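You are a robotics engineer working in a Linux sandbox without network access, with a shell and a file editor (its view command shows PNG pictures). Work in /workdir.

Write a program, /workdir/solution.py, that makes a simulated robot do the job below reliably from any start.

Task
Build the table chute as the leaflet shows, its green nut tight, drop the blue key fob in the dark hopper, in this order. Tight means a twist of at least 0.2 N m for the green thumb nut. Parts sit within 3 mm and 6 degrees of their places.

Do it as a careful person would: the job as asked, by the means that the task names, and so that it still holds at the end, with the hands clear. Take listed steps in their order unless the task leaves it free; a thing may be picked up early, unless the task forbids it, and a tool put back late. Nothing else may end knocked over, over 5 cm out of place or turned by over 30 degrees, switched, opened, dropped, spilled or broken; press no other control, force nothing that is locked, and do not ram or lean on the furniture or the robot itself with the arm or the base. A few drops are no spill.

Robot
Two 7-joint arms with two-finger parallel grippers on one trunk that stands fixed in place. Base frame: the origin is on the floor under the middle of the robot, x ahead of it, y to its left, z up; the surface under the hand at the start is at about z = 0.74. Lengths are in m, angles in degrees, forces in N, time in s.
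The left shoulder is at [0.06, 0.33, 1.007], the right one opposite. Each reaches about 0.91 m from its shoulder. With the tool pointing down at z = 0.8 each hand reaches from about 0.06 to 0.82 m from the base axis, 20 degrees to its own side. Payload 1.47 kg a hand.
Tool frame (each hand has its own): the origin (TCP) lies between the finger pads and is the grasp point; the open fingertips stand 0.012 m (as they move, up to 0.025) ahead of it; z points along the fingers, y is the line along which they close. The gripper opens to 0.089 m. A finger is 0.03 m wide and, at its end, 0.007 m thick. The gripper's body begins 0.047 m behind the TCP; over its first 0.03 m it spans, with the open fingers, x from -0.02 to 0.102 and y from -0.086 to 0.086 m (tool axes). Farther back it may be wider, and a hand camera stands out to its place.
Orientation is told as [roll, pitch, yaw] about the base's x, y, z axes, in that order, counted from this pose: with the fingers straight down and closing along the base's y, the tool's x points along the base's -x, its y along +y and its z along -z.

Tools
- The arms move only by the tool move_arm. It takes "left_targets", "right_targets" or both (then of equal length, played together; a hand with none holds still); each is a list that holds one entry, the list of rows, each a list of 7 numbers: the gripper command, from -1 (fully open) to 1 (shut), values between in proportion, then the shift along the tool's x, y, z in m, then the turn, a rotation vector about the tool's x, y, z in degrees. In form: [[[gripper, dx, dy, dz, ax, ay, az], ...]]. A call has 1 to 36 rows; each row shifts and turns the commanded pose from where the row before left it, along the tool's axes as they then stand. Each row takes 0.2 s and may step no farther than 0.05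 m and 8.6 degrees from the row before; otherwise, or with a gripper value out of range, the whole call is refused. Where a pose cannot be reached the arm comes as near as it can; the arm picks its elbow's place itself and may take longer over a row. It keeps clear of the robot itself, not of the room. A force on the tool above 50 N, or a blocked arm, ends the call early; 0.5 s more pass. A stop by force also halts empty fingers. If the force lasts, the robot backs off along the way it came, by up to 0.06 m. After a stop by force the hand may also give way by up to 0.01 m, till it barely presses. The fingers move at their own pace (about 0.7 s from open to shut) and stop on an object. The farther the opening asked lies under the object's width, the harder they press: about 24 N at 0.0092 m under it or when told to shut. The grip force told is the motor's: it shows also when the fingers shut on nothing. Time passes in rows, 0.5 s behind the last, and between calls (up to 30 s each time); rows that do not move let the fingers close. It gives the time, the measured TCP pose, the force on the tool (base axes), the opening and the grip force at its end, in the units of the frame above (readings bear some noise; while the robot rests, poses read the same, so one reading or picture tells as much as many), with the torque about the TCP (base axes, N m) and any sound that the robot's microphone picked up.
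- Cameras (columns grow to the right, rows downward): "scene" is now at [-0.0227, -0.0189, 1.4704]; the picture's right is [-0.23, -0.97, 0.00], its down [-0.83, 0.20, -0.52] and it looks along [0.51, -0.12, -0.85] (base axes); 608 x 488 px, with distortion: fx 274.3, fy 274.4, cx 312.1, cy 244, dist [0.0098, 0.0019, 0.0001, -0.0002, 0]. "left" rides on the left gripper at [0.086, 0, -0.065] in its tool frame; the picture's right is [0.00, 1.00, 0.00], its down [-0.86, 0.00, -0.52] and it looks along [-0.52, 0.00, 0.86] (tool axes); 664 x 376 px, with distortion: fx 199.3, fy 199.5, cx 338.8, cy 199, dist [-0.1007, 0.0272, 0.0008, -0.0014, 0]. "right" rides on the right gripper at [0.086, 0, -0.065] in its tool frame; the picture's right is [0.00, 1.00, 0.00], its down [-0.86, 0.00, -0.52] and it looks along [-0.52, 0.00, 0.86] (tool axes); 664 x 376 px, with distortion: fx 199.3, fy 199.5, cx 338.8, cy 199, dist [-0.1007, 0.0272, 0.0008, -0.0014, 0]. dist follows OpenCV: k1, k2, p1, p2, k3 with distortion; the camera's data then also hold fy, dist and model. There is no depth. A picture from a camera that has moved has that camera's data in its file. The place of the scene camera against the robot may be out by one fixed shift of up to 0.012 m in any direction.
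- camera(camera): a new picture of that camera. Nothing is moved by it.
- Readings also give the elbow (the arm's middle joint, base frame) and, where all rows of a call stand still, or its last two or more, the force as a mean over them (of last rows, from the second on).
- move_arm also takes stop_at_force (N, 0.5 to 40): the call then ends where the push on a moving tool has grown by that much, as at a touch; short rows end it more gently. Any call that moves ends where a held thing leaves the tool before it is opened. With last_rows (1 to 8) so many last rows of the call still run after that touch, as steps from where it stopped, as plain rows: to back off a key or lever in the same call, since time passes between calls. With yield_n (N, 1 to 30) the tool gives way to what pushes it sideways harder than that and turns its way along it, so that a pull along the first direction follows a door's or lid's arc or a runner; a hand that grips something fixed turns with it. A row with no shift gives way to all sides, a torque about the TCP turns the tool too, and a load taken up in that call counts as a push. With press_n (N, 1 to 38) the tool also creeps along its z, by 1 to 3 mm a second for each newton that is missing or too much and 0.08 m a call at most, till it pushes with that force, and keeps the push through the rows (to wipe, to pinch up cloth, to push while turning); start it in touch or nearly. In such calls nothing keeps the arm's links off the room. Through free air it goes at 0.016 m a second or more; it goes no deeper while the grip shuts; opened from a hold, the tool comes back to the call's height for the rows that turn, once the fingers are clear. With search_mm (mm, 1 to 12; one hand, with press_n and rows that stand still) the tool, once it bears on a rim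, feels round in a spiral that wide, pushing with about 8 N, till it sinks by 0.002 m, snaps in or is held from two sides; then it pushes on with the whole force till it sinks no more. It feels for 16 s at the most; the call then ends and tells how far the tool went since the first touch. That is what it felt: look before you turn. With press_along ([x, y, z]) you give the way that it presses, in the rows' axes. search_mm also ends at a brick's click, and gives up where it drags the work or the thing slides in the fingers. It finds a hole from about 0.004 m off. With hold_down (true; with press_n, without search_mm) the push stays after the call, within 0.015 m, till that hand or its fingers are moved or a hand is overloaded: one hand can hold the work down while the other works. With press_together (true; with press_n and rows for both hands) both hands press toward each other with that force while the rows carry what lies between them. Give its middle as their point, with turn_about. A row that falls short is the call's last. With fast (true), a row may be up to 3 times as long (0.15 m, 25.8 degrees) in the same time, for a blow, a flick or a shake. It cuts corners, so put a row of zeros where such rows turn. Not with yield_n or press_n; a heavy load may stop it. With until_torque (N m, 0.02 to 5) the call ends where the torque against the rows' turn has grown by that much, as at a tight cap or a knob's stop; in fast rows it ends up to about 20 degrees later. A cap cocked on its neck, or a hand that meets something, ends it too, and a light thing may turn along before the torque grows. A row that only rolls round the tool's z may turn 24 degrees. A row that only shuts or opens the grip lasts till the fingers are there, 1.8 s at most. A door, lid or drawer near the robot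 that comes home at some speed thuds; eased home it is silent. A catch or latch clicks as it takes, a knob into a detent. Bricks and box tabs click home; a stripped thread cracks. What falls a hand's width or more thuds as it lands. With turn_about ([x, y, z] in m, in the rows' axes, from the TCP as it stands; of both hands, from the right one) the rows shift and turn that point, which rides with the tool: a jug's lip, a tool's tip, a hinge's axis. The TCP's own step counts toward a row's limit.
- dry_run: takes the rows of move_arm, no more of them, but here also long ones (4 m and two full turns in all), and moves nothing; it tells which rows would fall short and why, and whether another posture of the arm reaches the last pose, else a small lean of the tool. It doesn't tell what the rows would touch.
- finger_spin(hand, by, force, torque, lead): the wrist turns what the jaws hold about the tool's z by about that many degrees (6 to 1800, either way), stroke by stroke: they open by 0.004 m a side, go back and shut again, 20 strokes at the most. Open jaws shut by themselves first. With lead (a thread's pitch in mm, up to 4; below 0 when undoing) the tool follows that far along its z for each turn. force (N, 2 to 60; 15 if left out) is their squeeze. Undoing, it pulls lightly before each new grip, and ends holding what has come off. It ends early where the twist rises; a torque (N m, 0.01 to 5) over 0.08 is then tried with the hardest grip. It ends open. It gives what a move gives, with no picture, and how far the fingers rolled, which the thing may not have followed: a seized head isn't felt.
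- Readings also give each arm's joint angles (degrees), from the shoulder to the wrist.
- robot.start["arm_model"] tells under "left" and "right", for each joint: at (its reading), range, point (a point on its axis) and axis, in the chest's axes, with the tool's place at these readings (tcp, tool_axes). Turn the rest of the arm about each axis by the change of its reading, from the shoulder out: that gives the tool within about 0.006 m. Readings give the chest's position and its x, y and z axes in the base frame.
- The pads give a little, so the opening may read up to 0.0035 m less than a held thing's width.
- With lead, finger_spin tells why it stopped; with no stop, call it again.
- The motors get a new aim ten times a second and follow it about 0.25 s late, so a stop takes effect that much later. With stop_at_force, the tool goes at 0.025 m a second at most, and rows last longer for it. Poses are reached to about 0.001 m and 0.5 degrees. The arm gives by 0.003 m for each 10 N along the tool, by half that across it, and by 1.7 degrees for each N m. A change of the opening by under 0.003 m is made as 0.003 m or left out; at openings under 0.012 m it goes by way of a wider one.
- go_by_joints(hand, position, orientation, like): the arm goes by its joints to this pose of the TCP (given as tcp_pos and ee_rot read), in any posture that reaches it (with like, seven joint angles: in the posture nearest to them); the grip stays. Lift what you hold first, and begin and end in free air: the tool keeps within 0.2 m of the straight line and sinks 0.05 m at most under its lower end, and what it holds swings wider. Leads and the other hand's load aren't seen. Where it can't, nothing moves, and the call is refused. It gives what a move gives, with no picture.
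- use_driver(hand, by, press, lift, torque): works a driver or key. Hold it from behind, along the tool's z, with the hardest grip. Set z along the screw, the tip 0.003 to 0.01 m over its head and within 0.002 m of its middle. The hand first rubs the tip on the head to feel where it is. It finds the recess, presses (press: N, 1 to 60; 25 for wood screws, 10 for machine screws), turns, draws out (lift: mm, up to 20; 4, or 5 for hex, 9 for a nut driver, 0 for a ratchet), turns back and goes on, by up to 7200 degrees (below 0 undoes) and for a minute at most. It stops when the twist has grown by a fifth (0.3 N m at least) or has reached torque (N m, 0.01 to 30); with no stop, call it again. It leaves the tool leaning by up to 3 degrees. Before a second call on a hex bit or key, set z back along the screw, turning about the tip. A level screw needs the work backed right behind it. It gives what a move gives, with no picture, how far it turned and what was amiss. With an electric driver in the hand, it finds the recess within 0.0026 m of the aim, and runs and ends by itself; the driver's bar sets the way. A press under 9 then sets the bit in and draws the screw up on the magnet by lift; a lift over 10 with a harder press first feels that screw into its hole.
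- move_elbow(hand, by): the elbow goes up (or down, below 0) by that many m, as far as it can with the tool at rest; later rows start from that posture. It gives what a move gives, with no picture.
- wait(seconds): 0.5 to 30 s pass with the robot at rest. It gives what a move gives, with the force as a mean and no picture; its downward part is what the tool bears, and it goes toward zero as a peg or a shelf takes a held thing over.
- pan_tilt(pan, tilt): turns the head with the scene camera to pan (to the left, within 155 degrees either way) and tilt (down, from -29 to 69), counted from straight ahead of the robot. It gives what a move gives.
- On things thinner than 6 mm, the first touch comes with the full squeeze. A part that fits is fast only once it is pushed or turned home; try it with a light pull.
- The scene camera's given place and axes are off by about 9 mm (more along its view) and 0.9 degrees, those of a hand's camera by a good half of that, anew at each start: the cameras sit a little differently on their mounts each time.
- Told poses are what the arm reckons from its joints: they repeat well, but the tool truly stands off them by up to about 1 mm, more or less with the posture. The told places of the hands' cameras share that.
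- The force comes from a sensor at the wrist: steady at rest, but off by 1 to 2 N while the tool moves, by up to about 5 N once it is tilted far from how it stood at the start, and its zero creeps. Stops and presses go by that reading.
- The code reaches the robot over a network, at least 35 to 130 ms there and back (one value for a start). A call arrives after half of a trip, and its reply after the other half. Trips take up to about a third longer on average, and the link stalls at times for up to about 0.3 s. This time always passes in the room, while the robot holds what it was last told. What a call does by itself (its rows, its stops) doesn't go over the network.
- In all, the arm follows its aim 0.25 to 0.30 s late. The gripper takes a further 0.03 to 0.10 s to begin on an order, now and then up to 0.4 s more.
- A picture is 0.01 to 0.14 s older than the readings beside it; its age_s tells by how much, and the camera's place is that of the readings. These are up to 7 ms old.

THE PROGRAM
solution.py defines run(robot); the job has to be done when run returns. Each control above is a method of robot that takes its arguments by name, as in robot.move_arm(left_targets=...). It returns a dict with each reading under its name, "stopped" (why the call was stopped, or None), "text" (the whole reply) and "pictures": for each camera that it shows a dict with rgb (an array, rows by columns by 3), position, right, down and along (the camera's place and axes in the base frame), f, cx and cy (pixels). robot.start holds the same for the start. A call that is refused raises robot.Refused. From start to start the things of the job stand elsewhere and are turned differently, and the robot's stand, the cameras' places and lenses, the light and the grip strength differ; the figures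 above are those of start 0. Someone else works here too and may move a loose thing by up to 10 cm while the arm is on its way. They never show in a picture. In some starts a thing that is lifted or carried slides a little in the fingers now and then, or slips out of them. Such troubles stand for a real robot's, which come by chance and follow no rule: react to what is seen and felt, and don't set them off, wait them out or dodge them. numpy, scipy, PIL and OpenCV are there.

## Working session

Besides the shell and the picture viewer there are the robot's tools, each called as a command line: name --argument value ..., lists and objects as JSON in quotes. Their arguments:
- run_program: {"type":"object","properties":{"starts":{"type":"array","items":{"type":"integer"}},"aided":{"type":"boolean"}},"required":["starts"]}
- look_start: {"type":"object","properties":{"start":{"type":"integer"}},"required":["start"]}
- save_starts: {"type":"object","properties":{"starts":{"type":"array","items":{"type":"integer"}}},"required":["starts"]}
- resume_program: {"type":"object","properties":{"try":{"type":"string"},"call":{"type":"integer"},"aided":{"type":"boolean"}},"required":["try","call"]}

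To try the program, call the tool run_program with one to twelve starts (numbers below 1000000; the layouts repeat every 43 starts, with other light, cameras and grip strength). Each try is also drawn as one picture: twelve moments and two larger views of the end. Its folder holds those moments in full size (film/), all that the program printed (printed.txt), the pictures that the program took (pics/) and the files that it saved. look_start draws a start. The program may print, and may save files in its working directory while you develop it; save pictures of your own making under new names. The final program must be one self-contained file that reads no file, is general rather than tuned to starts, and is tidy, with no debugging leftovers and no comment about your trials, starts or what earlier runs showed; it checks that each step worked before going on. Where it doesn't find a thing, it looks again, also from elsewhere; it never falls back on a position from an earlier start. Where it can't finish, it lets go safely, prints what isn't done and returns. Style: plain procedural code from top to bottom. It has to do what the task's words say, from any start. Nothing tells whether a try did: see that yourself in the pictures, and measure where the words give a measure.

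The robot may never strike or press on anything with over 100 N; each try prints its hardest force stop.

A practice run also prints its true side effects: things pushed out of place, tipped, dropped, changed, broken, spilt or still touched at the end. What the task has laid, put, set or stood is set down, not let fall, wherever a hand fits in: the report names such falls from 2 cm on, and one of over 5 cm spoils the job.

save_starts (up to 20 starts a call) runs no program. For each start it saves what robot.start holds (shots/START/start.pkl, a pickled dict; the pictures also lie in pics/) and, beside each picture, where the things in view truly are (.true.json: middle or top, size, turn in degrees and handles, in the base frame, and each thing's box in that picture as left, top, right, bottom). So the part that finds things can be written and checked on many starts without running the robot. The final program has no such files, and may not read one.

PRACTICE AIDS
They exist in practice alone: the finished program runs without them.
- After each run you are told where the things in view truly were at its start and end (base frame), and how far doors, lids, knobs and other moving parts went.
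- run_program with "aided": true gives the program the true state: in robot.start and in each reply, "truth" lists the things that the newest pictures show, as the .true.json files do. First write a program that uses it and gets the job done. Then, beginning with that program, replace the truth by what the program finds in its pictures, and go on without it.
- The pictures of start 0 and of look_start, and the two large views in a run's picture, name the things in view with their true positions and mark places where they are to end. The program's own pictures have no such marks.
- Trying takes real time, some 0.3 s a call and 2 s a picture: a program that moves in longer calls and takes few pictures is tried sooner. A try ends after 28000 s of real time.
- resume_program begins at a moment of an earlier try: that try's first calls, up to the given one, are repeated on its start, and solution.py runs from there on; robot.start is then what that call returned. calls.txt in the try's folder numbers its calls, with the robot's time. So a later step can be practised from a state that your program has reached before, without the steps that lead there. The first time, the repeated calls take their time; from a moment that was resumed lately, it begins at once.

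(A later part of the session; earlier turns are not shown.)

```bash
cd /workdir; N=14 python3 dev/sum.py 035 130; d=runs/035_start1034; grep -n "nut" $d/dev.txt | head -5; tail -75 $d/dev.txt | cut -c1-260
```

```text
035_start1030 calls 408 t 822.7 aim 0.9 1.4 1.8 1.4 1.4 0.4 3.1 1.0 0.5 nut True M?
  198 .move_arm l 9 {stop_at_force: 5} [489.9 53.5 955.3] F [ 0.2 -0.2 0.5] w56.0 row 8: touch
035_start1031 calls 420 t 809.7 aim 0.9 0.3 2.9 1.5 2.1 2.1 0.9 0.9 1.3 nut True M?

035_start1032 calls 415 t 843.0 aim 0.7 0.7 5.3 1.6 3.1 2.1 0.4 0.5 1.5 nut True M?
  142 = has_slid True
  144 = has_slid True held[ 0.1 -0.2 4.6 -0. -3.8 -0. ] cpu2
  144 = goal_for_held <low section left c0.1 w56 tilt 4/4 cam 180/90 open 76/76>
  344 = has_slid True
  346 = has_slid True held[ 2.5 0.5 1.3 -0. 5.8 0. ]
  346 = goal_for_held <guard right c1.5 w58 tilt 34/34 cam 90/90 open 78/78>
035_start1033 calls 494 t 962.1 aim 0.1 0.4 2.3 1.3 1.8 2.1 1.7 1.4 0.1 nut True M?
  386 = next_move <guard right c13.2 w58 tilt 3/0 cam 141/-90 open 78/78> TABLE [300.5 48.1 742.8] cpu54
  408 = put again cpu1
  424 = has_slid True
  426 = has_slid True held[ 1.2 0.6 1.6 -0. 1.3 0. ]
  426 = goal_for_held <guard right c1.8 w58 tilt 39/39 cam 90/90 open 78/78>
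035_start1034 calls 343 t 738.7 aim 0.2 2.0! 0.9 1.6 2.9 2.2 1.3 1.3 
  76 = take again
  95 = feel_home False seated-aim [-0.6 1.9 18.2] seated-global [-0.7 1. 18.2]
  96 = goal_for_held <medium pillar left c0.1 w20 tilt 0/0 cam -0/90 open 40/40>
  100 .move_arm l 2 {stop_at_force: 6} [491.3 -53.3 876.3] F [ 0.2 -0.1 0.6] w20.0 row 2: touch
  103 = goal_for_held <medium pillar left c0.1 w20 tilt 0/0 cam -0/180 open 40/40>
  107 .move_arm l 2 {stop_at_force: 6} [492.1 -52.8 878.4] F [0. 0.1 0.2] w20.0 row 1: touch
  110 = goal_for_held <medium pillar left c0.1 w20 tilt 0/0 cam -0/-135 open 40/40> TABLE [360.7 85.3 740. ]
  112 .move_arm l 2 {stop_at_force: 6} [362.4 86.4 851.6] F [ 0.2 -0.2 0.3] w20.0 row 2: touch
  115 = goal_for_held <medium pillar left c0.1 w20 tilt 0/0 cam -0/45 open 40/40> TABLE [360.7 85.3 740. ]
  119 .move_arm l 2 {stop_at_force: 6} [359.6 84. 851.7] F [ 0.1 -0.1 0.4] w20.0 row 2: touch
  135 = search_near True true [0 0 0] tilt None err [363.9 89.1 791. ] tilt 0 cpu25
  252 = has_slid True
  254 = has_slid True held[ 0.1 0.4 3.6 0. -2.4 -0. ] cpu2
  254 = goal_for_held <high section left c0.2 w56 tilt 12/12 cam 180/90 open 76/76>
  ...
  319 = next_move <SHOVE nut right c6.2 tilt 45 by [ 0. 40. 0.]> cpu160
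  319 shove <SHOVE nut right c6.2 tilt 45 by [ 0. 40. 0.]>
  342 = search_near True true [0 0 0] tilt None err [517.6 -6.2 754.5] tilt 0 cpu5
  342 = next_move None cpu147
035_start1035 calls 445 t 881.9 aim 0.1 0.4 2.2 1.5 1.6 1.4 0.4 0.6 1.4 nut True M?
  174 .move_arm l 9 {stop_at_force: 5} [490.9 90.7 893.1] F [-0.1 0.1 0.5] w56.0 row 9: touch
  193 !REFUSED go_by_joints it found no way there; nothing moved
  204 .move_arm l 9 {stop_at_force: 5} [491.7 180.2 954. ] F [-0.2 -0.3 0.4] w56.0 row 9: touch
  221 !REFUSED go_by_joints it found no way there; nothing moved 223
035_start1036 calls 388 t 785.5 aim 1.9 0.7 1.8 1.7 2.1 2.3 0.5 1.1 1.1 nut True M?

035_start1037 calls 453 t 913.0 aim 0.5 0.2 1.1 1.1 1.6 1.2 0.2 1.6 2.0 nut True M?
  148 .move_arm l 9 {stop_at_force: 5} [541.3 -76.9 853.5] F [-0.5 -0.4 1.5] w56.0 row 9: touch
  184 = follow False sup 0.42
  184 = take lost
  193 = search_near True true [0 0 0] tilt None err [425.7 270.1 781.4] tilt 0 cpu19
  213 .move_arm l 9 {stop_at_force: 5} [540.7 57.6 955.4] F [-0.5 -0.4 1.4] w56.0 row 9: touch
  387 = next_move <SHOVE dish right c0.1 tilt 0 by [-27.8 2.9 0. ]> cpu73
  387 shove <SHOVE dish right c0.1 tilt 0 by [-27.8 2.9 0. ]>
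  396 = follow False sup 0.42
035_start1038 calls 393 t 782.4 aim 0.5 0.6 2.2 1.9 2.7 2.7 0.6 0.6 0.1 nut True M?
  76 = take again
035_start1039 calls 447 t 936.7 aim 0.9 1.1 2.6 1.0 1.7 2.4 0.2 2.2 0.7 nut True M?
  20 = find_the_rest None [short pillar] cpu69
  52 = next_move <short pillar right c19.1 w20 tilt 60/60 cam -101/-90 open 40/40> TABLE [372.2 15. 740. ] cpu33
  80 = put again
  213 = follow False sup 0.40
  213 = take lost
  222 = search_near True true [0 0 0] tilt None err [ 694.6 -143.8 781.4] tilt 0 cpu18
411: 289  567.9  = next_move <nut right c3.1 w27 tilt 0/0 cam -142/150 open 47/47>  cpu6
412: 289  567.9  take  <nut right c3.1 w27 tilt 0/0 cam -142/150 open 47/47>
417: 293  579.5    = follow True  nut[ 0.  -1.2 -0.   0.   0.  -0. ] sup 0.79 
420: 295  582.8    = follow True  nut[-0.2 -0.2 -0.  -0.  -0.  -0. ] sup 0.74 
423: 298  586.3    .move_arm r 2 {'stop_at_force': 15}  [ 545.5 -515.6  809.8] F [-0.4 -0.6 -0.4] M-0.01 nut None 0 w26.7   
 289  567.9  take  <nut right c3.1 w27 tilt 0/0 cam -142/150 open 47/47>
 290  567.9    .move_arm r 1   [ 570.9   12.  1066.1] F [-0.5 -0.7 -0.6]  w46.8   
 291  574.9    .move_arm r 2   [ 571.1   12.  1104. ] F [-0.4 -0.6 -0.5]  w46.8   
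 292  576.3    .go_by_joints r   dt3.2 dq86 off1 [ 546.  -513.2  849.3] F [-0.4 -0.6 -0.2]  w46.8   
 293  579.5    .look right 
 293  579.5    = follow True  nut[ 0.  -1.2 -0.   0.   0.  -0. ] sup 0.79 
 294  579.5    .move_arm r 3 {'stop_at_force': 5}  [ 545.2 -515.7  809.5] F [-0.4 -0.5 -0.4]  w46.8   
 295  582.8    .look right 
 295  582.8    = follow True  nut[-0.2 -0.2 -0.  -0.  -0.  -0. ] sup 0.74 
 296  582.8    .move_arm r 3 {'stop_at_force': 5}  [ 544.7 -516.   769.9] F [-0.5 -0.7 -0.3]  w46.8   
 297  585.3    .move_arm r 1   [ 545.1 -514.9  770.2] F [-0.3 -0.8 -0.2]  w26.7   
 298  586.3    .move_arm r 2 {'stop_at_force': 15}  [ 545.5 -515.6  809.8] F [-0.4 -0.6 -0.4] M-0.01 nut None 0 w26.7   
 299  588.7    .move_arm r 1   [ 545.5 -515.5  809.6] F [-0.3 -0.6 -0.6] M-0.01 nut None 0 w26.7   
 299  589.5  = take held  
 299  589.5  put  <nut right c3.1 w27 tilt 0/0 cam -150/150 open 47/47>
 300  589.5    .move_arm r 2   [ 545.7 -515.6  850.3] F [-0.4 -0.5 -0.3] M-0.01 nut None 0 w26.7   
 301  591.0    .go_by_joints r   dt4.5 dq235 off32 [ 593.6  -59.7 1097.8] F [-1.2  0.3  0.1] M-0.03 nut None 0 w0.0 stopped: the held thing left the tool  {'heard': 'thud', 'stopped (right hand)': 'the held thing left the tool; the commanded pose is now the me
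 302  595.5    .move_arm r 1   [ 595.   -62.4 1098.3] F [-0.4 -0.7 -0.3] M-0.01 nut None 0 w0.0   
 302  596.3  = put lost  
 302  596.3  search_for  nut
 303  596.3      .move_arm r 1   [ 595.   -62.4 1098.4] F [-0.3 -0.9 -0.4]  w88.8   
 304  597.7      .move_arm r 2   [ 595.7  -65.1 1138.7] F [-0.6 -0.6 -0.4]  w88.8   
 305  599.0      .go_by_joints r   dt4.9 dq208 off0 [ 578.6 -130.8 1040.1] F [-0.3 -0.7 -0.2]  w88.8   
 306  603.9      .move_arm r 2   [ 579.3 -130.5  999.9] F [-0.2 -0.5 -0.1]  w88.8   
 307  604.9      .move_arm r 2 {'stop_at_force': 6}  [ 579.2 -130.5  959.8] F [-0.5 -0.6 -0.2]  w88.8   
 308  607.3      .look right 
 309  607.3      .move_arm r 2   [ 579.5 -130.4 1000.7] F [-0.8 -0.8  0. ]  w88.8   
 310  608.6      .go_by_joints r   dt2.4 dq82 off1 [ 661.3  -84.6 1000. ] F [-0.5 -0.5 -0.5]  w88.8   
 311  611.0      .move_arm r 2 {'stop_at_force': 6}  [661.3 -84.3 960.1] F [-0.4 -0.6 -0.3]  w88.8   
 312  613.4      .look right 
 313  613.4      .move_arm r 3   [ 661.4  -84.2 1040.8] F [-0.4 -0.9 -0.2]  w88.8   
 314  614.8      .go_by_joints r   dt2.4 dq82 off0 [ 593.1  -10.7 1078.9] F [-0.4 -0.8  0. ]  w88.8   
 315  617.2      .move_arm r 2 {'stop_at_force': 6}  [ 617.3    3.9 1049.6] F [-0.3 -0.8 -0.4]  w88.8   
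 316  619.6      .look right 
 317  619.6      .go_by_joints r   dt2.8 dq84 off3 [ 530.8  -34.9 1089.9] F [-0.3 -0.7 -0.2]  w88.8   
 318  622.4      .move_arm r 2 {'stop_at_force': 6}  [ 531.2  -34.4 1050. ] F [-0.2 -0.7 -0.2]  w88.8   
 319  624.8      .look right 
 319  624.8      = find_again True  cpu4
 319  624.8    = search_near True true [0 0 0] tilt None err [517.3 -44.8 754.5] tilt 0 cpu5
 319  624.8  = search_for True  cpu5
 319  624.8    = in_the_way None  
 319  624.8  = next_move <SHOVE nut right c6.2 tilt 45 by [ 0. 40.  0.]>  cpu160
 319  624.8  shove  <SHOVE nut right c6.2 tilt 45 by [ 0. 40.  0.]>
 320  624.8    .move_arm r 1   [ 531.2  -34.4 1050.1] F [-0.6 -0.9  0. ]  w0.0   
 321  656.3    .move_arm r 5   [ 507.4  -48.9 1198.5] F [-0.5 -0.8 -0.1]  w0.0   
 322  658.5    .go_by_joints r   dt4.2 dq175 off1 [ 529.  -131.7 1050.7] F [-0.6 -0.9  0.3]  w0.0   
 323  662.7    .move_arm r 6   [ 581.2 -109.7  873.6] F [-0.5 -1.1  0. ]  w0.0   
 324  664.5    .move_arm r 2 {'stop_at_force': 6}  [ 581.2 -109.4  833.9] F [-0.3 -0.8  0.1]  w0.0   
 325  666.9    .move_arm r 4 {'stop_at_force': 4}  [533.  -81.7 777.9] F [-0.4 -1.   0.1]  w0.0   
 326  671.0    .move_arm r 2 {'stop_at_force': 10}  [532.8 -36.  778.4] F [-0.3 -1.  -0.2]  w0.0   
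 327  673.6    .move_arm r 5 {'stop_at_force': 8}  [ 581.3 -109.9  834.2] F [-0.5 -0.8  0. ]  w0.0   
 327  679.3  = shove lost  
 327  679.3  search_for  nut
 328  679.3      .move_arm r 1   [ 581.4 -109.9  834.3] F [-0.3 -0.9  0. ]  w88.8   
 329  680.7      .move_arm r 7   [ 529.5 -131.9 1051.3] F [-0.2 -0.8  0.1]  w88.8   
 330  683.0      .go_by_joints r   dt4.4 dq176 off3 [ 450.    13.3 1209.8] F [-0.4 -0.8 -0.2]  w88.8   
 331  687.4      .move_arm r 4   [ 449.9   12.8 1089.9] F [-0.8 -0.7 -0.2]  w88.8   
 332  688.8      .move_arm r 2 {'stop_at_force': 6}  [ 450.    13.  1050.7] F [-0.3 -0.8 -0.4]  w88.8   
 333  691.2      .look right 
 334  691.2      .go_by_joints r   dt2.7 dq84 off0 [ 529.8   64.6 1090.4] F [-0.6 -0.8  0. ]  w88.8   
 335  693.9      .move_arm r 2 {'stop_at_force': 6}  [ 528.8   64.3 1050.6] F [-0.3 -1.  -0.2]  w88.8   
 336  696.3      .look right 
 337  696.3      .go_by_joints r   dt2.5 dq80 off3 [ 586.7  -16.5 1090.4] F [-0.4 -0.8 -0.3]  w88.8   
 338  698.8      .move_arm r 2 {'stop_at_force': 6}  [ 586.   -16.3 1050.2] F [-0.4 -0.9 -0.1]  w88.8   
 339  701.4      .look right 
 340  701.4      .go_by_joints r   dt2.6 dq85 off3 [ 512.1  -74.8 1090.2] F [-0.3 -0.7 -0.1]  w88.8   
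 341  704.0      .move_arm r 2 {'stop_at_force': 6}  [ 512.4  -74.6 1049.9] F [-0.5 -0.9 -0.1]  w88.8   
 342  706.6      .look right 
 342  706.6      = find_again True  cpu4
 342  706.6    = search_near True true [0 0 0] tilt None err [517.6  -6.2 754.5] tilt 0 cpu5
 342  706.6  = search_for True  cpu5
 342  706.6    = in_the_way None  
 342  706.6  = next_move None  cpu147
 343  706.6    .go_by_joints r   dt32.1 dq68 off1 [ 269.3 -550.3 1130.3] F [-0.3 -0.5 -0.1]  w88.8   
 343  738.7  = park True  
```

View /workdir/runs/035_start1034/film.png

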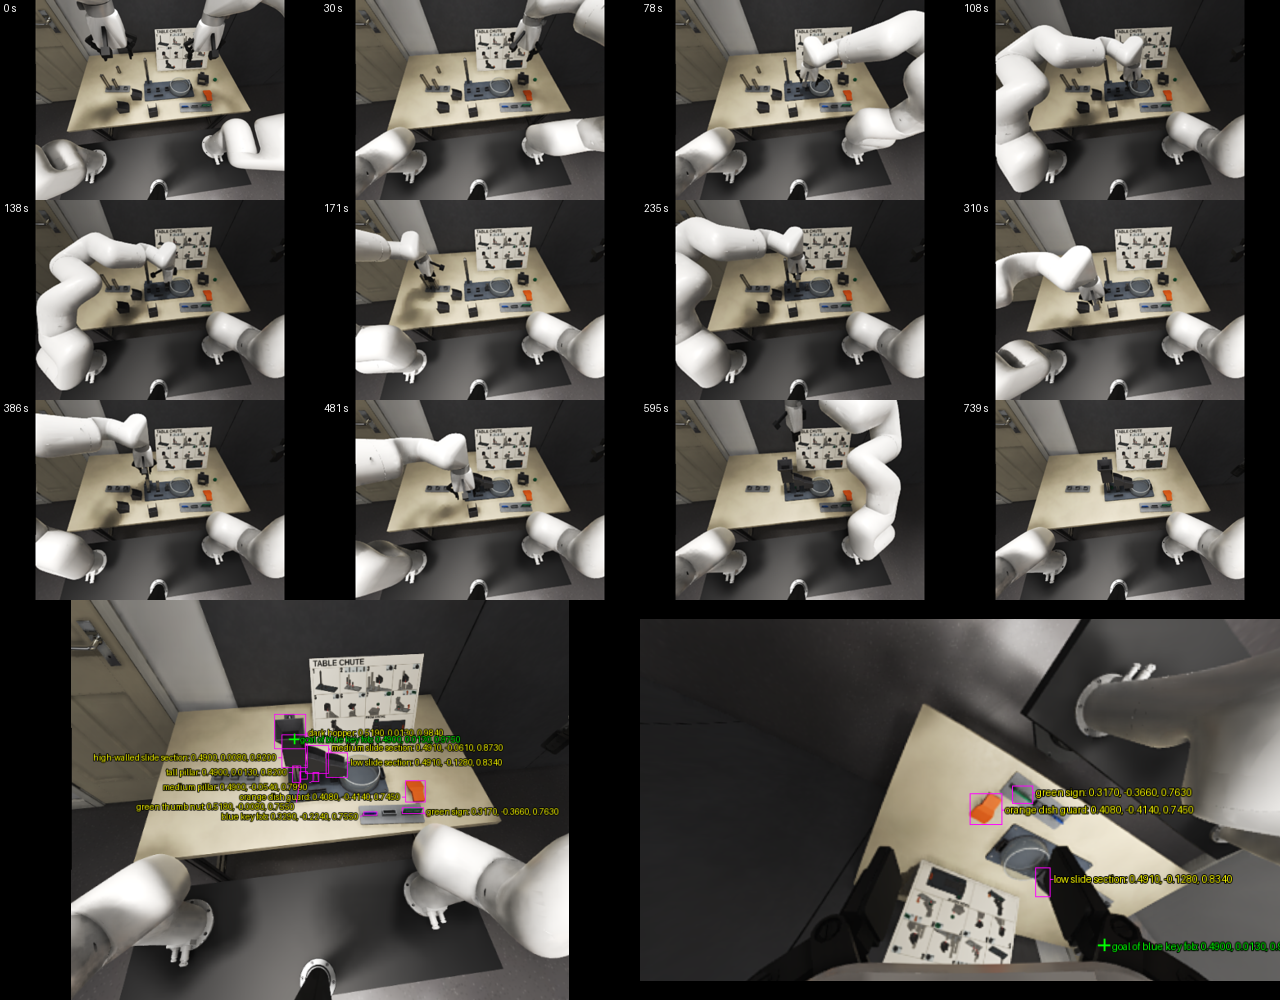

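```bash
cd /workdir; cat src/h_plan.py
```

```text
# ---------------------------------------------------------------- where the parts belong, and how they are held

ORDER = ("short pillar", "medium pillar", "tall pillar", "low section", "medium section", "high section",
         "hopper", "nut", "guard", "sign", "fob")
SOCKET_DEPTH, SOCKET_BACK = 14.0, 6.8    # a section's socket: how deep it is, and how far uphill of the middle
STAND_OFF, LIFT = 0.08, 0.04        # a hand looks from so far behind its grip, and lifts by so much
HOVER = 0.012                       # a held part is looked at so high over the mouth of its seat
PITCH, THREAD, TIGHT = 0.001, 0.0055, 0.2       # the nut's pitch, its way down the stud, and its twist when tight
NUT_OPENING, OVER_ARM = 36.0, 0.0035            # between strokes: the opening, and the fingers' height over the hopper's arm
MOST_TILT = 72                      # how far (degrees) the fingers may point away from straight down
FAILED = []                         # the hands and tool poses with which this step has gone wrong


def seat_of(name):
    """A part's place on the plate, and how far it goes in (m)."""
    if name in SOCKET_Y:
        x, y, z, yaw, depth = 0, SOCKET_Y[name], PLATE_TOP, 0, 18
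    elif name in PILLAR_UNDER:
        pillar = PILLAR_UNDER[name]
        x, y, yaw, depth = 0, SOCKET_Y[pillar] - SOCKET_BACK, -90, SOCKET_DEPTH
        z = PLATE_TOP + PILLAR_HEIGHT[pillar] - depth
    else:
        x, y, z, yaw, depth = {"hopper": (MAST_X - HOPPER_HOLE, MAST_Y, MAST_TOP, -90, STUD_TOP - MAST_TOP),
                               "nut": (MAST_X, MAST_Y, MAST_TOP + HOPPER_ARM, 0, STUD_TOP - MAST_TOP - HOPPER_ARM),
                               "guard": (*GUARD_SLOT, PLATE_TOP, 0, 17.5), "sign": (*SIGN_SLOT, PLATE_TOP, -90, 11),
                               "fob": (MAST_X - HOPPER_HOLE, MAST_Y, MAST_TOP + 12, 45, HOPPER_RIM - 12)}[name]
    return shift(x * MM, y * MM, z * MM) @ turn("z", yaw), depth * MM


def hover_over(move):
    """Where the held thing waits over its goal; a section keeps clear of the one below it."""
    aside = 0.004 * PLACES["plate"][:3, 1] * (move["home"] and move["name"] in PILLAR_UNDER)
    return shift(*aside) @ raised(move["goal"], move["rise"])


def likenesses(name):
    """The turns of a part that make no difference to the job."""
    middle = MODELS[name]["middle"]
    if name in SOCKET_Y:
        turns = [turn("z", yaw) @ turn("x", flip) for yaw in range(0, 360, 90) for flip in (0, 180)]
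    elif name == "fob":
        turns = [turn("z", yaw) @ turn("x", flip) for yaw in range(0, 360, 45) for flip in (0, 90, 180, 270)]
    else:
        turns = [turn("z", yaw) for yaw in range(0, 360, {"nut": 15, "sign": 180}.get(name, 360))]
    return [shift(*middle) @ pose @ shift(*-middle) for pose in turns]


def homes_of(name):
    return [PLACES["plate"] @ seat_of(name)[0] @ pose for pose in likenesses(name)]


def pinches_of(name):
    """Where a part can be pinched (mm): (closing axis, width, middle of the pinch, reach past it, demerit)."""
    x, y, z = np.eye(3)
    if name in PILLAR_HEIGHT:
        return [(axis, 19.8, (0, 0, height), past, demerit)
                for end, past, demerit in ((20, 17, 0), (13, 11, 0.7), (13, 2, 2.5), (13, -4, 4))
                for height in (end, PILLAR_HEIGHT[name] - end) for axis in (x, y)]
    if name in PILLAR_UNDER:
        top, length = {"low section": (43, 64.8), "medium section": (47, 64.8), "high section": (66, 68)}[name]
        return ([(y, 55.6, (offset, 0, top - max(offset, 0) / 2), 12, abs(offset) / 15) for offset in (0, -12, 12, -21, 21)]
                + [(y, 55.6, (offset, 0, 18), 12, 2) for offset in (16, -16)]
                + [(y, 2.8, (0, side, top + 5), 9, 5) for side in (26.4, -26.4)]
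                + [(x, length, (32.4 - length / 2, side, 22), 12, 4) for side in (20, -20)])
    funnel = [turn("z", yaw)[:3, :3] for yaw in (0, 180, 270)]
    return {"hopper": [(x, 32, (0, along, 7), 5.5, abs(along - HOPPER_HOLE) / 12) for along in (HOPPER_HOLE, 72, 62)]
                      + [(side @ (0.907, 0, -0.421), 3.3, side @ (35.9, 0, 36), 8, 8) for side in funnel],
            "nut": [(turn("z", yaw)[:3, 0], 27.2, (0, 0, 8), 3.5, 0) for yaw in range(0, 180, 15)],
            "guard": [(x, 58, (0, 0.454 * (along - 54.2), along), 9, 0) for along in (52, 58, 64, 70, 76)]
                     + [(x, 40.2, (0, 0, along), 7, 1.5) for along in (12, 22, 30)],
            "sign": [(x, 60, (0, across, 26), 9, abs(across) / 12) for across in (0, 6, -6, 10, -10)] + [(y, 4.8, (0, 0, 26), 9, 0)],
            "fob": [(y, 5.6, (0, 0, 13), 6, 0), (z, 18.6, (0, 0, 9.3), 4, 0), (x, 44.6, (0, 0, 12), 5, 2)]}[name]


def tilt_of(tool):
    return np.degrees(np.arccos(np.clip(-tool[2, 2], -1, 1)))


def pad_contact(name, hold, width):
    """The area (mm2) in which the lesser pad touches the part."""
    patch = np.mgrid[-15:16, 0:1, fingertip(width) - 34.5:fingertip(width)].reshape(3, -1).T
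    return min(np.sum(depth_in(MODELS[name], carry(hold, (patch + (0, side * (width / 2 - 0.8), 0)) * MM)) < 0)
               for side in (1, -1))


def grips_for(name, pose):
    """The ways to hold a thing that lies at this pose. A grip's hold is the tool's pose in the thing's frame."""
    floor = max(carry(pose, MODELS[name]["corners"])[:, 2].min(), TABLE_Z)
    grips = []
    for across, width, middle, past, demerit in pinches_of(name):
        if abs(pose[2, :3] @ across) > 0.75:
            continue
        first = unit(across[2] * across - UP) if abs(across[2]) < 0.5 else np.array([1.0, 0, 0])
        tips = box(-15.5, 15.5, -width / 2 - 7, width / 2 + 7, fingertip(width), fingertip(width)) * MM
        for angle in np.radians(np.arange(0, 360, 10)):
            along = first * np.cos(angle) + np.cross(across, first) * np.sin(angle)
            tool = pose @ pose_of((middle + along * (past - fingertip(width))) * MM,
                                  np.c_[np.cross(across, along), across, along])
            if tilt_of(tool) > MOST_TILT:
                continue
            sunk = floor + 1.2 * MM - carry(tool, tips)[:, 2].min()
            if sunk > 0 and abs(tool[2, 0]) > 0.1:
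                tool = tool @ shift(x=np.clip(sunk / tool[2, 0], -8 * MM, 8 * MM))
                sunk = floor + 1.2 * MM - carry(tool, tips)[:, 2].min()
            for lift in {max(sunk + extra * MM, 0) for extra in ((0, 3, 6.5) if name in ("guard", "sign", "fob") else (0,))}:
                hold = inverse(pose) @ raised(tool, lift)
                area = pad_contact(name, hold, width)
                if area >= 12:
                    flaw = demerit + 15 / area ** 0.5 - 0.4
                    grips += [{"name": name, "hold": hold @ turn("z", roll), "width": width, "flaw": flaw} for roll in (0, 180)
                              if gap_between(MODELS[name], np.eye(4), hand_model(width + 3), hold @ turn("z", roll), MM) > 0]
    return grips


# ---------------------------------------------------------------- room and reach

def gap_between(model, pose, other, other_pose, enough):
    """The distance between two solids, or enough if it is more than that."""
    gap, to_other = enough, inverse(other_pose) @ pose
    for a, b, to_b in ((other, model, inverse(to_other)), (model, other, to_other)):
        if (np.abs(carry(to_b, a["middle"]) - b["middle"]) > b["half"] + np.abs(to_b[:3, :3]) @ a["half"] + enough).any():
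            break
        points = carry(to_b, a["points"])
        points = points[(np.abs(points - b["middle"]) < b["half"] + enough).all(axis=1)]
        if len(points):
            gap = min(gap, depth_in(b, points).min())
    return gap


def room_for(model, pose, skip=(), enough=0.03):
    """How far a solid at this pose is from the table and from all things but those to skip."""
    gaps = [gap_between(model, pose, BODIES[name], place, enough) for name, place in PLACES.items() if name not in skip]
    return min(gaps + [enough] + [carry(pose, model["corners"])[:, 2].min() - TABLE_Z] * ("table" not in skip))


def forearm_room(hand, joints):
    """How far the wrist and the forearm are from the table and all things."""
    _, elbows, wrists = arm_poses(ARMS[hand], joints)
    points = wrists + np.linspace(0, 0.8, 7)[:, None] * (elbows - wrists)
    gaps = [depth_in(BODIES[name], carry(inverse(place), points)).min() for name, place in PLACES.items()]
    return min(gaps + [points[:, 2].min() - TABLE_Z]) - 0.055


def openings(width):
    """The openings (mm) with which a hand may come to a thing of this width or leave it, widest first."""
    return [min(max(width + extra, 13), OPEN) for extra in (20, 12, 7)]


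def reach_cost(hand, tool, ways):
    """What it costs the arm to reach this pose and the ends of the ways that lead to it; inf if it can't or keeps failing."""
    joints, cost = best_posture(ARMS[hand], tool)
    for way in ways:
        if joints is not None:
            cost = max(cost, best_posture(ARMS[hand], shift(*way) @ tool, joints)[1])
    failures = sum(hand == other and np.less(apart(tool, failed), (0.015, 25)).all() for other, failed in FAILED)
    return 0.35 * cost + (tilt_of(tool) / 35) ** 2 + 3 * failures if failures < 4 else np.inf


def crowding(hand, tool, grip, way, ways_out):
    """What the nearness of other things costs a hand at a grip, as (cost, opening, way out).

    The shut hand has to pass along the way, and the open one along one of the ways out. With the thing
    already in the hand, the fingers may brush what is beside it.
    """
    name, shut, leeway = grip["name"], hand_model(grip["width"]), 0.003 * bool(HELD)
    joints = best_posture(ARMS[hand], tool)[0]
    best = (np.inf, None, None)
    if room_for(shut, tool, [name]) + leeway < 0.7 * MM or forearm_room(hand, joints) < 0.005:
        return best
    passing = min(room_for(shut, shift(*way * share) @ tool, [name]) for share in (0.15, 0.4, 0.7, 1))
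    for k, opening in enumerate(openings(grip["width"])):
        for way_out in ways_out:
            poses = [shift(*way_out * share) @ raised(tool, 0.005) for share in (0, 0.15, 0.35, 0.65, 1)]
            room = min([passing] + [room_for(hand_model(opening), pose, [name]) for pose in poses]) + leeway
            if room > 1.5 * MM:
                best = min(best, (0.5 * k + (5 * MM / room) ** 2, opening, way_out), key=lambda entry: entry[0])
            if room - leeway > 7 * MM:
                return best
    return best


def ways_back(hand, tool):
    """The straight ways between a grip and the pose from which the hand looks at it."""
    ways = [-STAND_OFF * tool[:3, 2]] + [STAND_OFF * UP] * int(tilt_of(tool) > 5)
    return [way for way in ways if np.isfinite(reach_cost(hand, tool, [way]))]


def stop_cost(hand, grip, pose, rise, known, exact):
    """What it costs to take or leave a thing at this pose, as (cost, opening, way out); by reach alone unless exact."""
    tool = pose @ grip["hold"]
    if tilt_of(tool) > MOST_TILT:
        return np.inf, None, None
    key = (hand, exact, round(grip["width"]), np.round(tool * 1e4).astype(int).tobytes())
    if key not in known:
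        cost = reach_cost(hand, tool, [rise * UP])
        known[key] = (cost, None, None)
        if exact and np.isfinite(cost):
            extra, opening, way = crowding(hand, tool, grip, rise * UP, ways_back(hand, tool))
            known[key] = (cost + extra, opening, way)
    return known[key]


def screwed(axis, degrees):
    """The motion of the nut when it is screwed down by so many degrees about the upright through a point."""
    return shift(*axis) @ shift(z=-PITCH * degrees / 360) @ turn("z", -degrees) @ shift(*-axis)


def stroke_from(hand, tool):
    """How far (degrees) the hand can screw the nut down from this pose without letting go."""
    joints, axis = best_posture(ARMS[hand], tool)[0], homes_of("nut")[0][:3, 3]
    for degrees in range(0, 180, 15):
        turned = screwed(axis, degrees + 15) @ tool
        posture, cost = best_posture(ARMS[hand], turned, joints)
        if (cost > 7 or np.abs(posture - joints).max() > 30 or forearm_room(hand, posture) < 0.005
                or room_for(hand_model(NUT_OPENING), turned, ["nut"]) < 0.0015):
            return degrees
        joints = posture
    return 180


def seating_cost(hand, grip, goal, known):
    """What it costs to press a part home in a makeshift or slanting grip, or to screw the nut down in short strokes."""
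    tool = goal @ grip["hold"]
    if grip["name"] != "nut":
        return max(grip["flaw"] - 2.5, 0) ** 2 / 2 + (max(tilt_of(tool) - 50, 0) / 4) ** 2
    key = (hand, np.round(tool * 1e4).astype(int).tobytes())
    if key not in known:
        known[key] = stroke_from(hand, tool)
    return 180 / known[key] if known[key] >= 30 else np.inf


def best_goal(hand, grip, goals, known, limit=np.inf, onward=None):
    """The best of the goals, each a (pose, rise), for a thing in this grip, if it costs less than the limit."""
    best = None
    options = [(stop_cost(hand, grip, goal, rise, known, False)[0], k) for k, (goal, rise) in enumerate(goals)]
    for least, k in sorted(options):
        if not least < limit:
            break
        goal, rise = goals[k]
        cost, *going = stop_cost(hand, grip, goal, rise, known, True)
        if cost < limit and onward:
            cost += onward(hand, grip, goal, known)
        if cost < limit:
            best, limit = {**grip, "cost": cost, "hand": hand, "goal": goal, "rise": rise, "going": going}, cost
    return best


def best_move(name, pose, goals, known, onward=None, enough=0.0):
    """The best hand and grip to bring a thing from its pose to one of the goals, or None.

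    Onward tells what is still to pay from a goal on. The search ends early at a cost that is low enough.
    """
    best, limit = None, np.inf
    grips = [grip for grip in grips_for(name, pose) if any(tilt_of(goal @ grip["hold"]) <= MOST_TILT for goal, _ in goals)]
    starts = [(grip["flaw"] + 0.3 * (hand != BUSY["hand"]), hand, grip) for grip in grips for hand in HANDS]
    starts = [(cost + stop_cost(hand, grip, pose, LIFT, known, False)[0], cost, hand, grip) for cost, hand, grip in starts]
    for least, cost, hand, grip in sorted(starts, key=lambda entry: entry[0]):
        if not least < limit or limit < enough:
            break
        if len(goals) == 1 and not best_goal(hand, grip, goals, known, limit - least):
            continue
        taking, *coming = stop_cost(hand, grip, pose, LIFT, known, True)
        move = best_goal(hand, grip, goals, known, limit - cost - taking, onward) if cost + taking < limit else None
        if move:
            limit = cost + taking + move["cost"]
            best = {**move, "cost": limit, "coming": coming}
    return best


# ---------------------------------------------------------------- choosing the next move

EASY = 10.0                         # a move that costs less needs no search for a better way
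TABLE_FRONT = -0.22                 # nothing is set down or pushed nearer to the robot, counted from the plate
NUDGE, DISH_WALL = 0.028, 0.061     # how far the dish gives way; how far from its middle shut fingers meet its wall
SHOVED = []                         # the things that have been pushed aside; the dish gives way once at most


def home_goals(name):
    return [(home, seat_of(name)[1] + HOVER) for home in homes_of(name)]


def lies_level(name, pose):
    return max(pose[2, :3] @ stance[2, :3] for stance in STANCES[name]) > np.cos(np.radians(2))


def move_home(name, pose, known, enough=0.0):
    """The best move that brings a part from this pose straight to its place, or None. A leaning part is held less truly."""
    move = best_move(name, pose, home_goals(name), known, seating_cost, enough)
    leans = name not in ("guard", "fob") and not lies_level(name, pose)
    return move and {**move, "home": True, "cost": move["cost"] + EASY * leans}


def table_stances(name):
    """Ways to set a thing down, in groups: its usual stance, its other ones, tilts from which it tips upright,
    and stances a little over the table, for when the fingers reach it first."""
    tilts = [resting_on(name, -(turn(axis, degrees) @ STANCES[name][0])[2, :3]) for axis in "xy" for degrees in (30, -30, 55, -55)]
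    squat = name in ("nut", "hopper", *PILLAR_UNDER)
    stances = STANCES[name][:2 if name == "guard" else None]
    return stances[:1], stances[1:], tilts * squat, [raised(stance, 0.006) for stance in stances]


def on_table(name, pose):
    return carry(inverse(PLACES["plate"]) @ pose, MODELS[name]["corners"])[:, 0].min() > TABLE_FRONT


def rests_for(name, stances):
    """Goals on the table in these stances, turned all ways, on free spots that are handy for both arms."""
    model, plate = MODELS[name], PLACES["plate"]
    spots = carry(plate, np.mgrid[-0.19:0.2:0.015, -0.38:0.62:0.02, 0:1].reshape(3, -1).T)
    room = np.min([depth_in(BODIES[other], carry(inverse(place), spots + height * UP))
                   for other, place in PLACES.items() if other != name for height in (0.004, 0.03)], axis=0)
    merit = np.minimum(room, model["radius"] + 0.05) - 0.25 * np.linalg.norm(spots[:, :2] - (0.42, 0), axis=1)
    spots = spots[[k for k in np.argsort(-merit) if room[k] > model["half"].min() + 0.025]]
    goals = []
    for turned in (turn("z", yaw) @ stance for stance in stances for yaw in range(0, 360, 45)):
        chosen = []
        for spot in spots:
            if len(chosen) < 2 and all(np.linalg.norm(spot - other) > 0.15 for other in chosen):
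                goal = set_at(name, turned, ground_under(spot))
                elsewhere = name not in PLACES or np.greater(apart(goal, PLACES[name]), (0.05, 40)).any()
                if elsewhere and on_table(name, goal) and room_for(model, goal, [name, "table"]) > 0.02:
                    chosen.append(spot)
                    goals.append((goal, 0.02))
    return goals


def move_by_table(name, known, onward_needed=True):
    """The best move to a rest on the table from which the part can go home, or at least stands better."""
    costs, usual = {}, STANCES[name][0][2, :3]

    def onward(hand, grip, goal, known):
        if goal.tobytes() not in costs:
            move = lies_level(name, goal) and move_home(name, goal, known, EASY / 2)
            turned_up = goal[2, :3] @ usual - PLACES[name][2, :3] @ usual
            costs[goal.tobytes()] = move["cost"] if move else 40 - 5 * turned_up if turned_up > 0.3 else np.inf
        return 3 + costs[goal.tobytes()]

    for stances in table_stances(name):
        move = best_move(name, PLACES[name], rests_for(name, stances), known, onward if onward_needed else None, 2 * EASY)
        if move:
            return {**move, "home": False}
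    return None


def goal_for_held(move, keep):
    """Plans anew for the held thing: to the same end if that is to be kept and can be reached, else to a rest."""
    name, hand, grip = move["name"], move["hand"], {**move, "hold": HELD["hold"]}
    best = None
    if keep and move["home"]:
        best = best_goal(hand, grip, home_goals(name), {}, onward=seating_cost)
    elif keep:
        best = best_goal(hand, grip, [(move["goal"], move["rise"])], {})
    for stances in table_stances(name):
        best = best or best_goal(hand, {**grip, "home": False}, rests_for(name, stances), {})
    return best


def loose_near(name, places):
    """The other loose things that lie near these places, nearest first."""
    gaps = {other: min(np.linalg.norm((middle_of(other) - place)[:2]) for place in places)
            for other in ORDER + ("dish",) if other in PLACES and other not in BUILT + [name]}
    return sorted((other for other in gaps if gaps[other] < 0.17), key=gaps.get)


def taking_cost(name, pose):
    move = best_move(name, pose, [(pose, LIFT)], {}, enough=EASY)
    return move["cost"] if move else np.inf


def shut_in_by(name):
    """A later part that the hands would hardly get at once this one is home, or None."""
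    place, home = PLACES[name], homes_of(name)[0]
    for other in loose_near(name, [middle_of(name, home)]):
        if other != "dish":
            PLACES[name] = home
            later = taking_cost(other, PLACES[other])
            PLACES[name] = place
            if later > EASY and later > taking_cost(other, PLACES[other]) + 3:
                return other
    return None


def in_the_way(name, cost):
    """The loose thing without which a part could go home for much less than this cost, or None."""
    for other in loose_near(name, [middle_of(name), middle_of(name, homes_of(name)[0])]):
        place = PLACES.pop(other)
        move = move_home(name, PLACES[name], {}, EASY) or cost == np.inf and move_by_table(name, {})
        PLACES[other] = place
        if move and move["cost"] + 6 < cost:
            return other
    return None


def best_shove(name, tools, way, slack, length):
    """The best hand and tool pose for shut fingers to come up to a thing by the slack and push it on, or None."""
    options, push = [], way * (slack + length)
    for tool in tools:
        if min(room_for(hand_model(0), shift(*push * share) @ tool, [name]) for share in (0, 0.5, 1)) > 0.7 * MM:
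            for hand in HANDS:
                cost = reach_cost(hand, tool, [push, STAND_OFF * UP])
                if np.isfinite(cost):
                    extra, _, way_out = crowding(hand, raised(tool, 0.005), {"name": name, "width": 0}, push, ways_back(hand, tool))
                    options.append({"name": name, "hand": hand, "tool": tool, "way": way, "slack": slack, "length": length,
                                    "way out": way_out, "cost": cost + extra})
    return min((option for option in options if np.isfinite(option["cost"])), key=lambda option: option["cost"], default=None)


def shove_dish(name):
    """The push against its inner wall that slides the dish a little away from where a part lies or belongs, or None."""
    ends = [middle_of(name), middle_of(name, homes_of(name)[0])]
    away = unit(min(((middle_of("dish") - end) * (1, 1, 0) for end in ends), key=np.linalg.norm))
    way = max((turn("z", yaw)[:3, :3] @ away for yaw in (0, 20, -20, 40, -40)),
              key=lambda way: room_for(BODIES["dish"], shift(*way * NUDGE) @ PLACES["dish"], ["dish", "plate", "table"], 0.005))
    x, y, z = middle_of("dish") + way * 0.035 + (0, 0, fingertip(0) * MM - 0.024)
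    tools = [fingers_down(x, y, z, np.degrees(np.arctan2(way[1], way[0])) + side) for side in (90, -90)]
    return best_shove("dish", tools, way, DISH_WALL - 0.035, NUDGE)


def poised_behind(name, tool, way):
    """The tool pose, moved to bring its shut fingertips just over the ground and just behind a thing, seen along a way."""
    tips = carry(tool, box(-15.5, 15.5, -7, 7, fingertip(0), fingertip(0)) * MM)
    tip, lowest = np.r_[tips[:, :2].mean(axis=0), tips[:, 2].min()], carry(PLACES[name], MODELS[name]["corners"])[:, 2].min()
    for back in np.arange(0.012, 0.12, 0.004):
        x, y, z = ground_under(middle_of(name) - back * way)
        poised = shift(*np.array([x, y, max(z, lowest) + 1.5 * MM]) - tip) @ tool
        if gap_between(MODELS[name], PLACES[name], hand_model(0), poised, 0.004) > 0.003:
            break
    return poised


def shove_free(name):
    """The push that brings a part out to where it can be gripped or, failing that, farther from the chute; or None."""
    place, runs = PLACES[name], []
    least = min(room_for(MODELS[name], raised(place, 0.002), [name, "table"]), MM) - MM
    for way in (turn("z", yaw)[:3, 0] for yaw in range(0, 360, 30)):
        for length in np.arange(0.01, 0.061, 0.01):
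            end = shift(*way * length) @ place
            if room_for(MODELS[name], raised(end, 0.002), [name, "table"]) < least or not (on_table(name, end) or way[0] > 0.4):
                break
            if round(length / 0.01) % 2 == 0:
                off_chute = abs(carry(inverse(PLACES["plate"]), middle_of(name, end))[0])
                runs.append((min(taking_cost(name, end), 30) - 40 * min(off_chute, 0.12) - 40 * length, length, way))
    for _, length, way in sorted(runs, key=lambda entry: entry[0]):
        for tilt in (0, 25, 45, 60):
            tools = [turn("z", yaw) @ turn("y", tilt) @ fingers_down(0, 0, 0, roll)
                     for yaw in range(0, 360, 30) for roll in range(0, 360 if tilt else 1, 90)]
            shove = best_shove(name, [poised_behind(name, tool, way) for tool in tools], way, 0.005, length)
            if shove:
                return shove
    return None


def next_move(name):
    """The move that brings a part home or, where that is hard, the move or push that makes it easier; or None."""
    other = shut_in_by(name)
    aside = other and move_by_table(other, {}, False)
    if aside:
        return aside
    known = {}
    move = move_home(name, PLACES[name], known)
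    if move is None or move["cost"] > EASY:
        options = [option for option in (move, move_by_table(name, known)) if option]
        move = min(options, key=lambda option: option["cost"], default=None)
        other = in_the_way(name, move["cost"] if move else np.inf)
        if other == "dish":
            aside = other not in SHOVED and shove_dish(name)
        elif other:
            aside = move_by_table(other, {}, False)
    return aside or move or move_by_table(name, known, False) or SHOVED.count(name) < 4 and shove_free(name) or None
```

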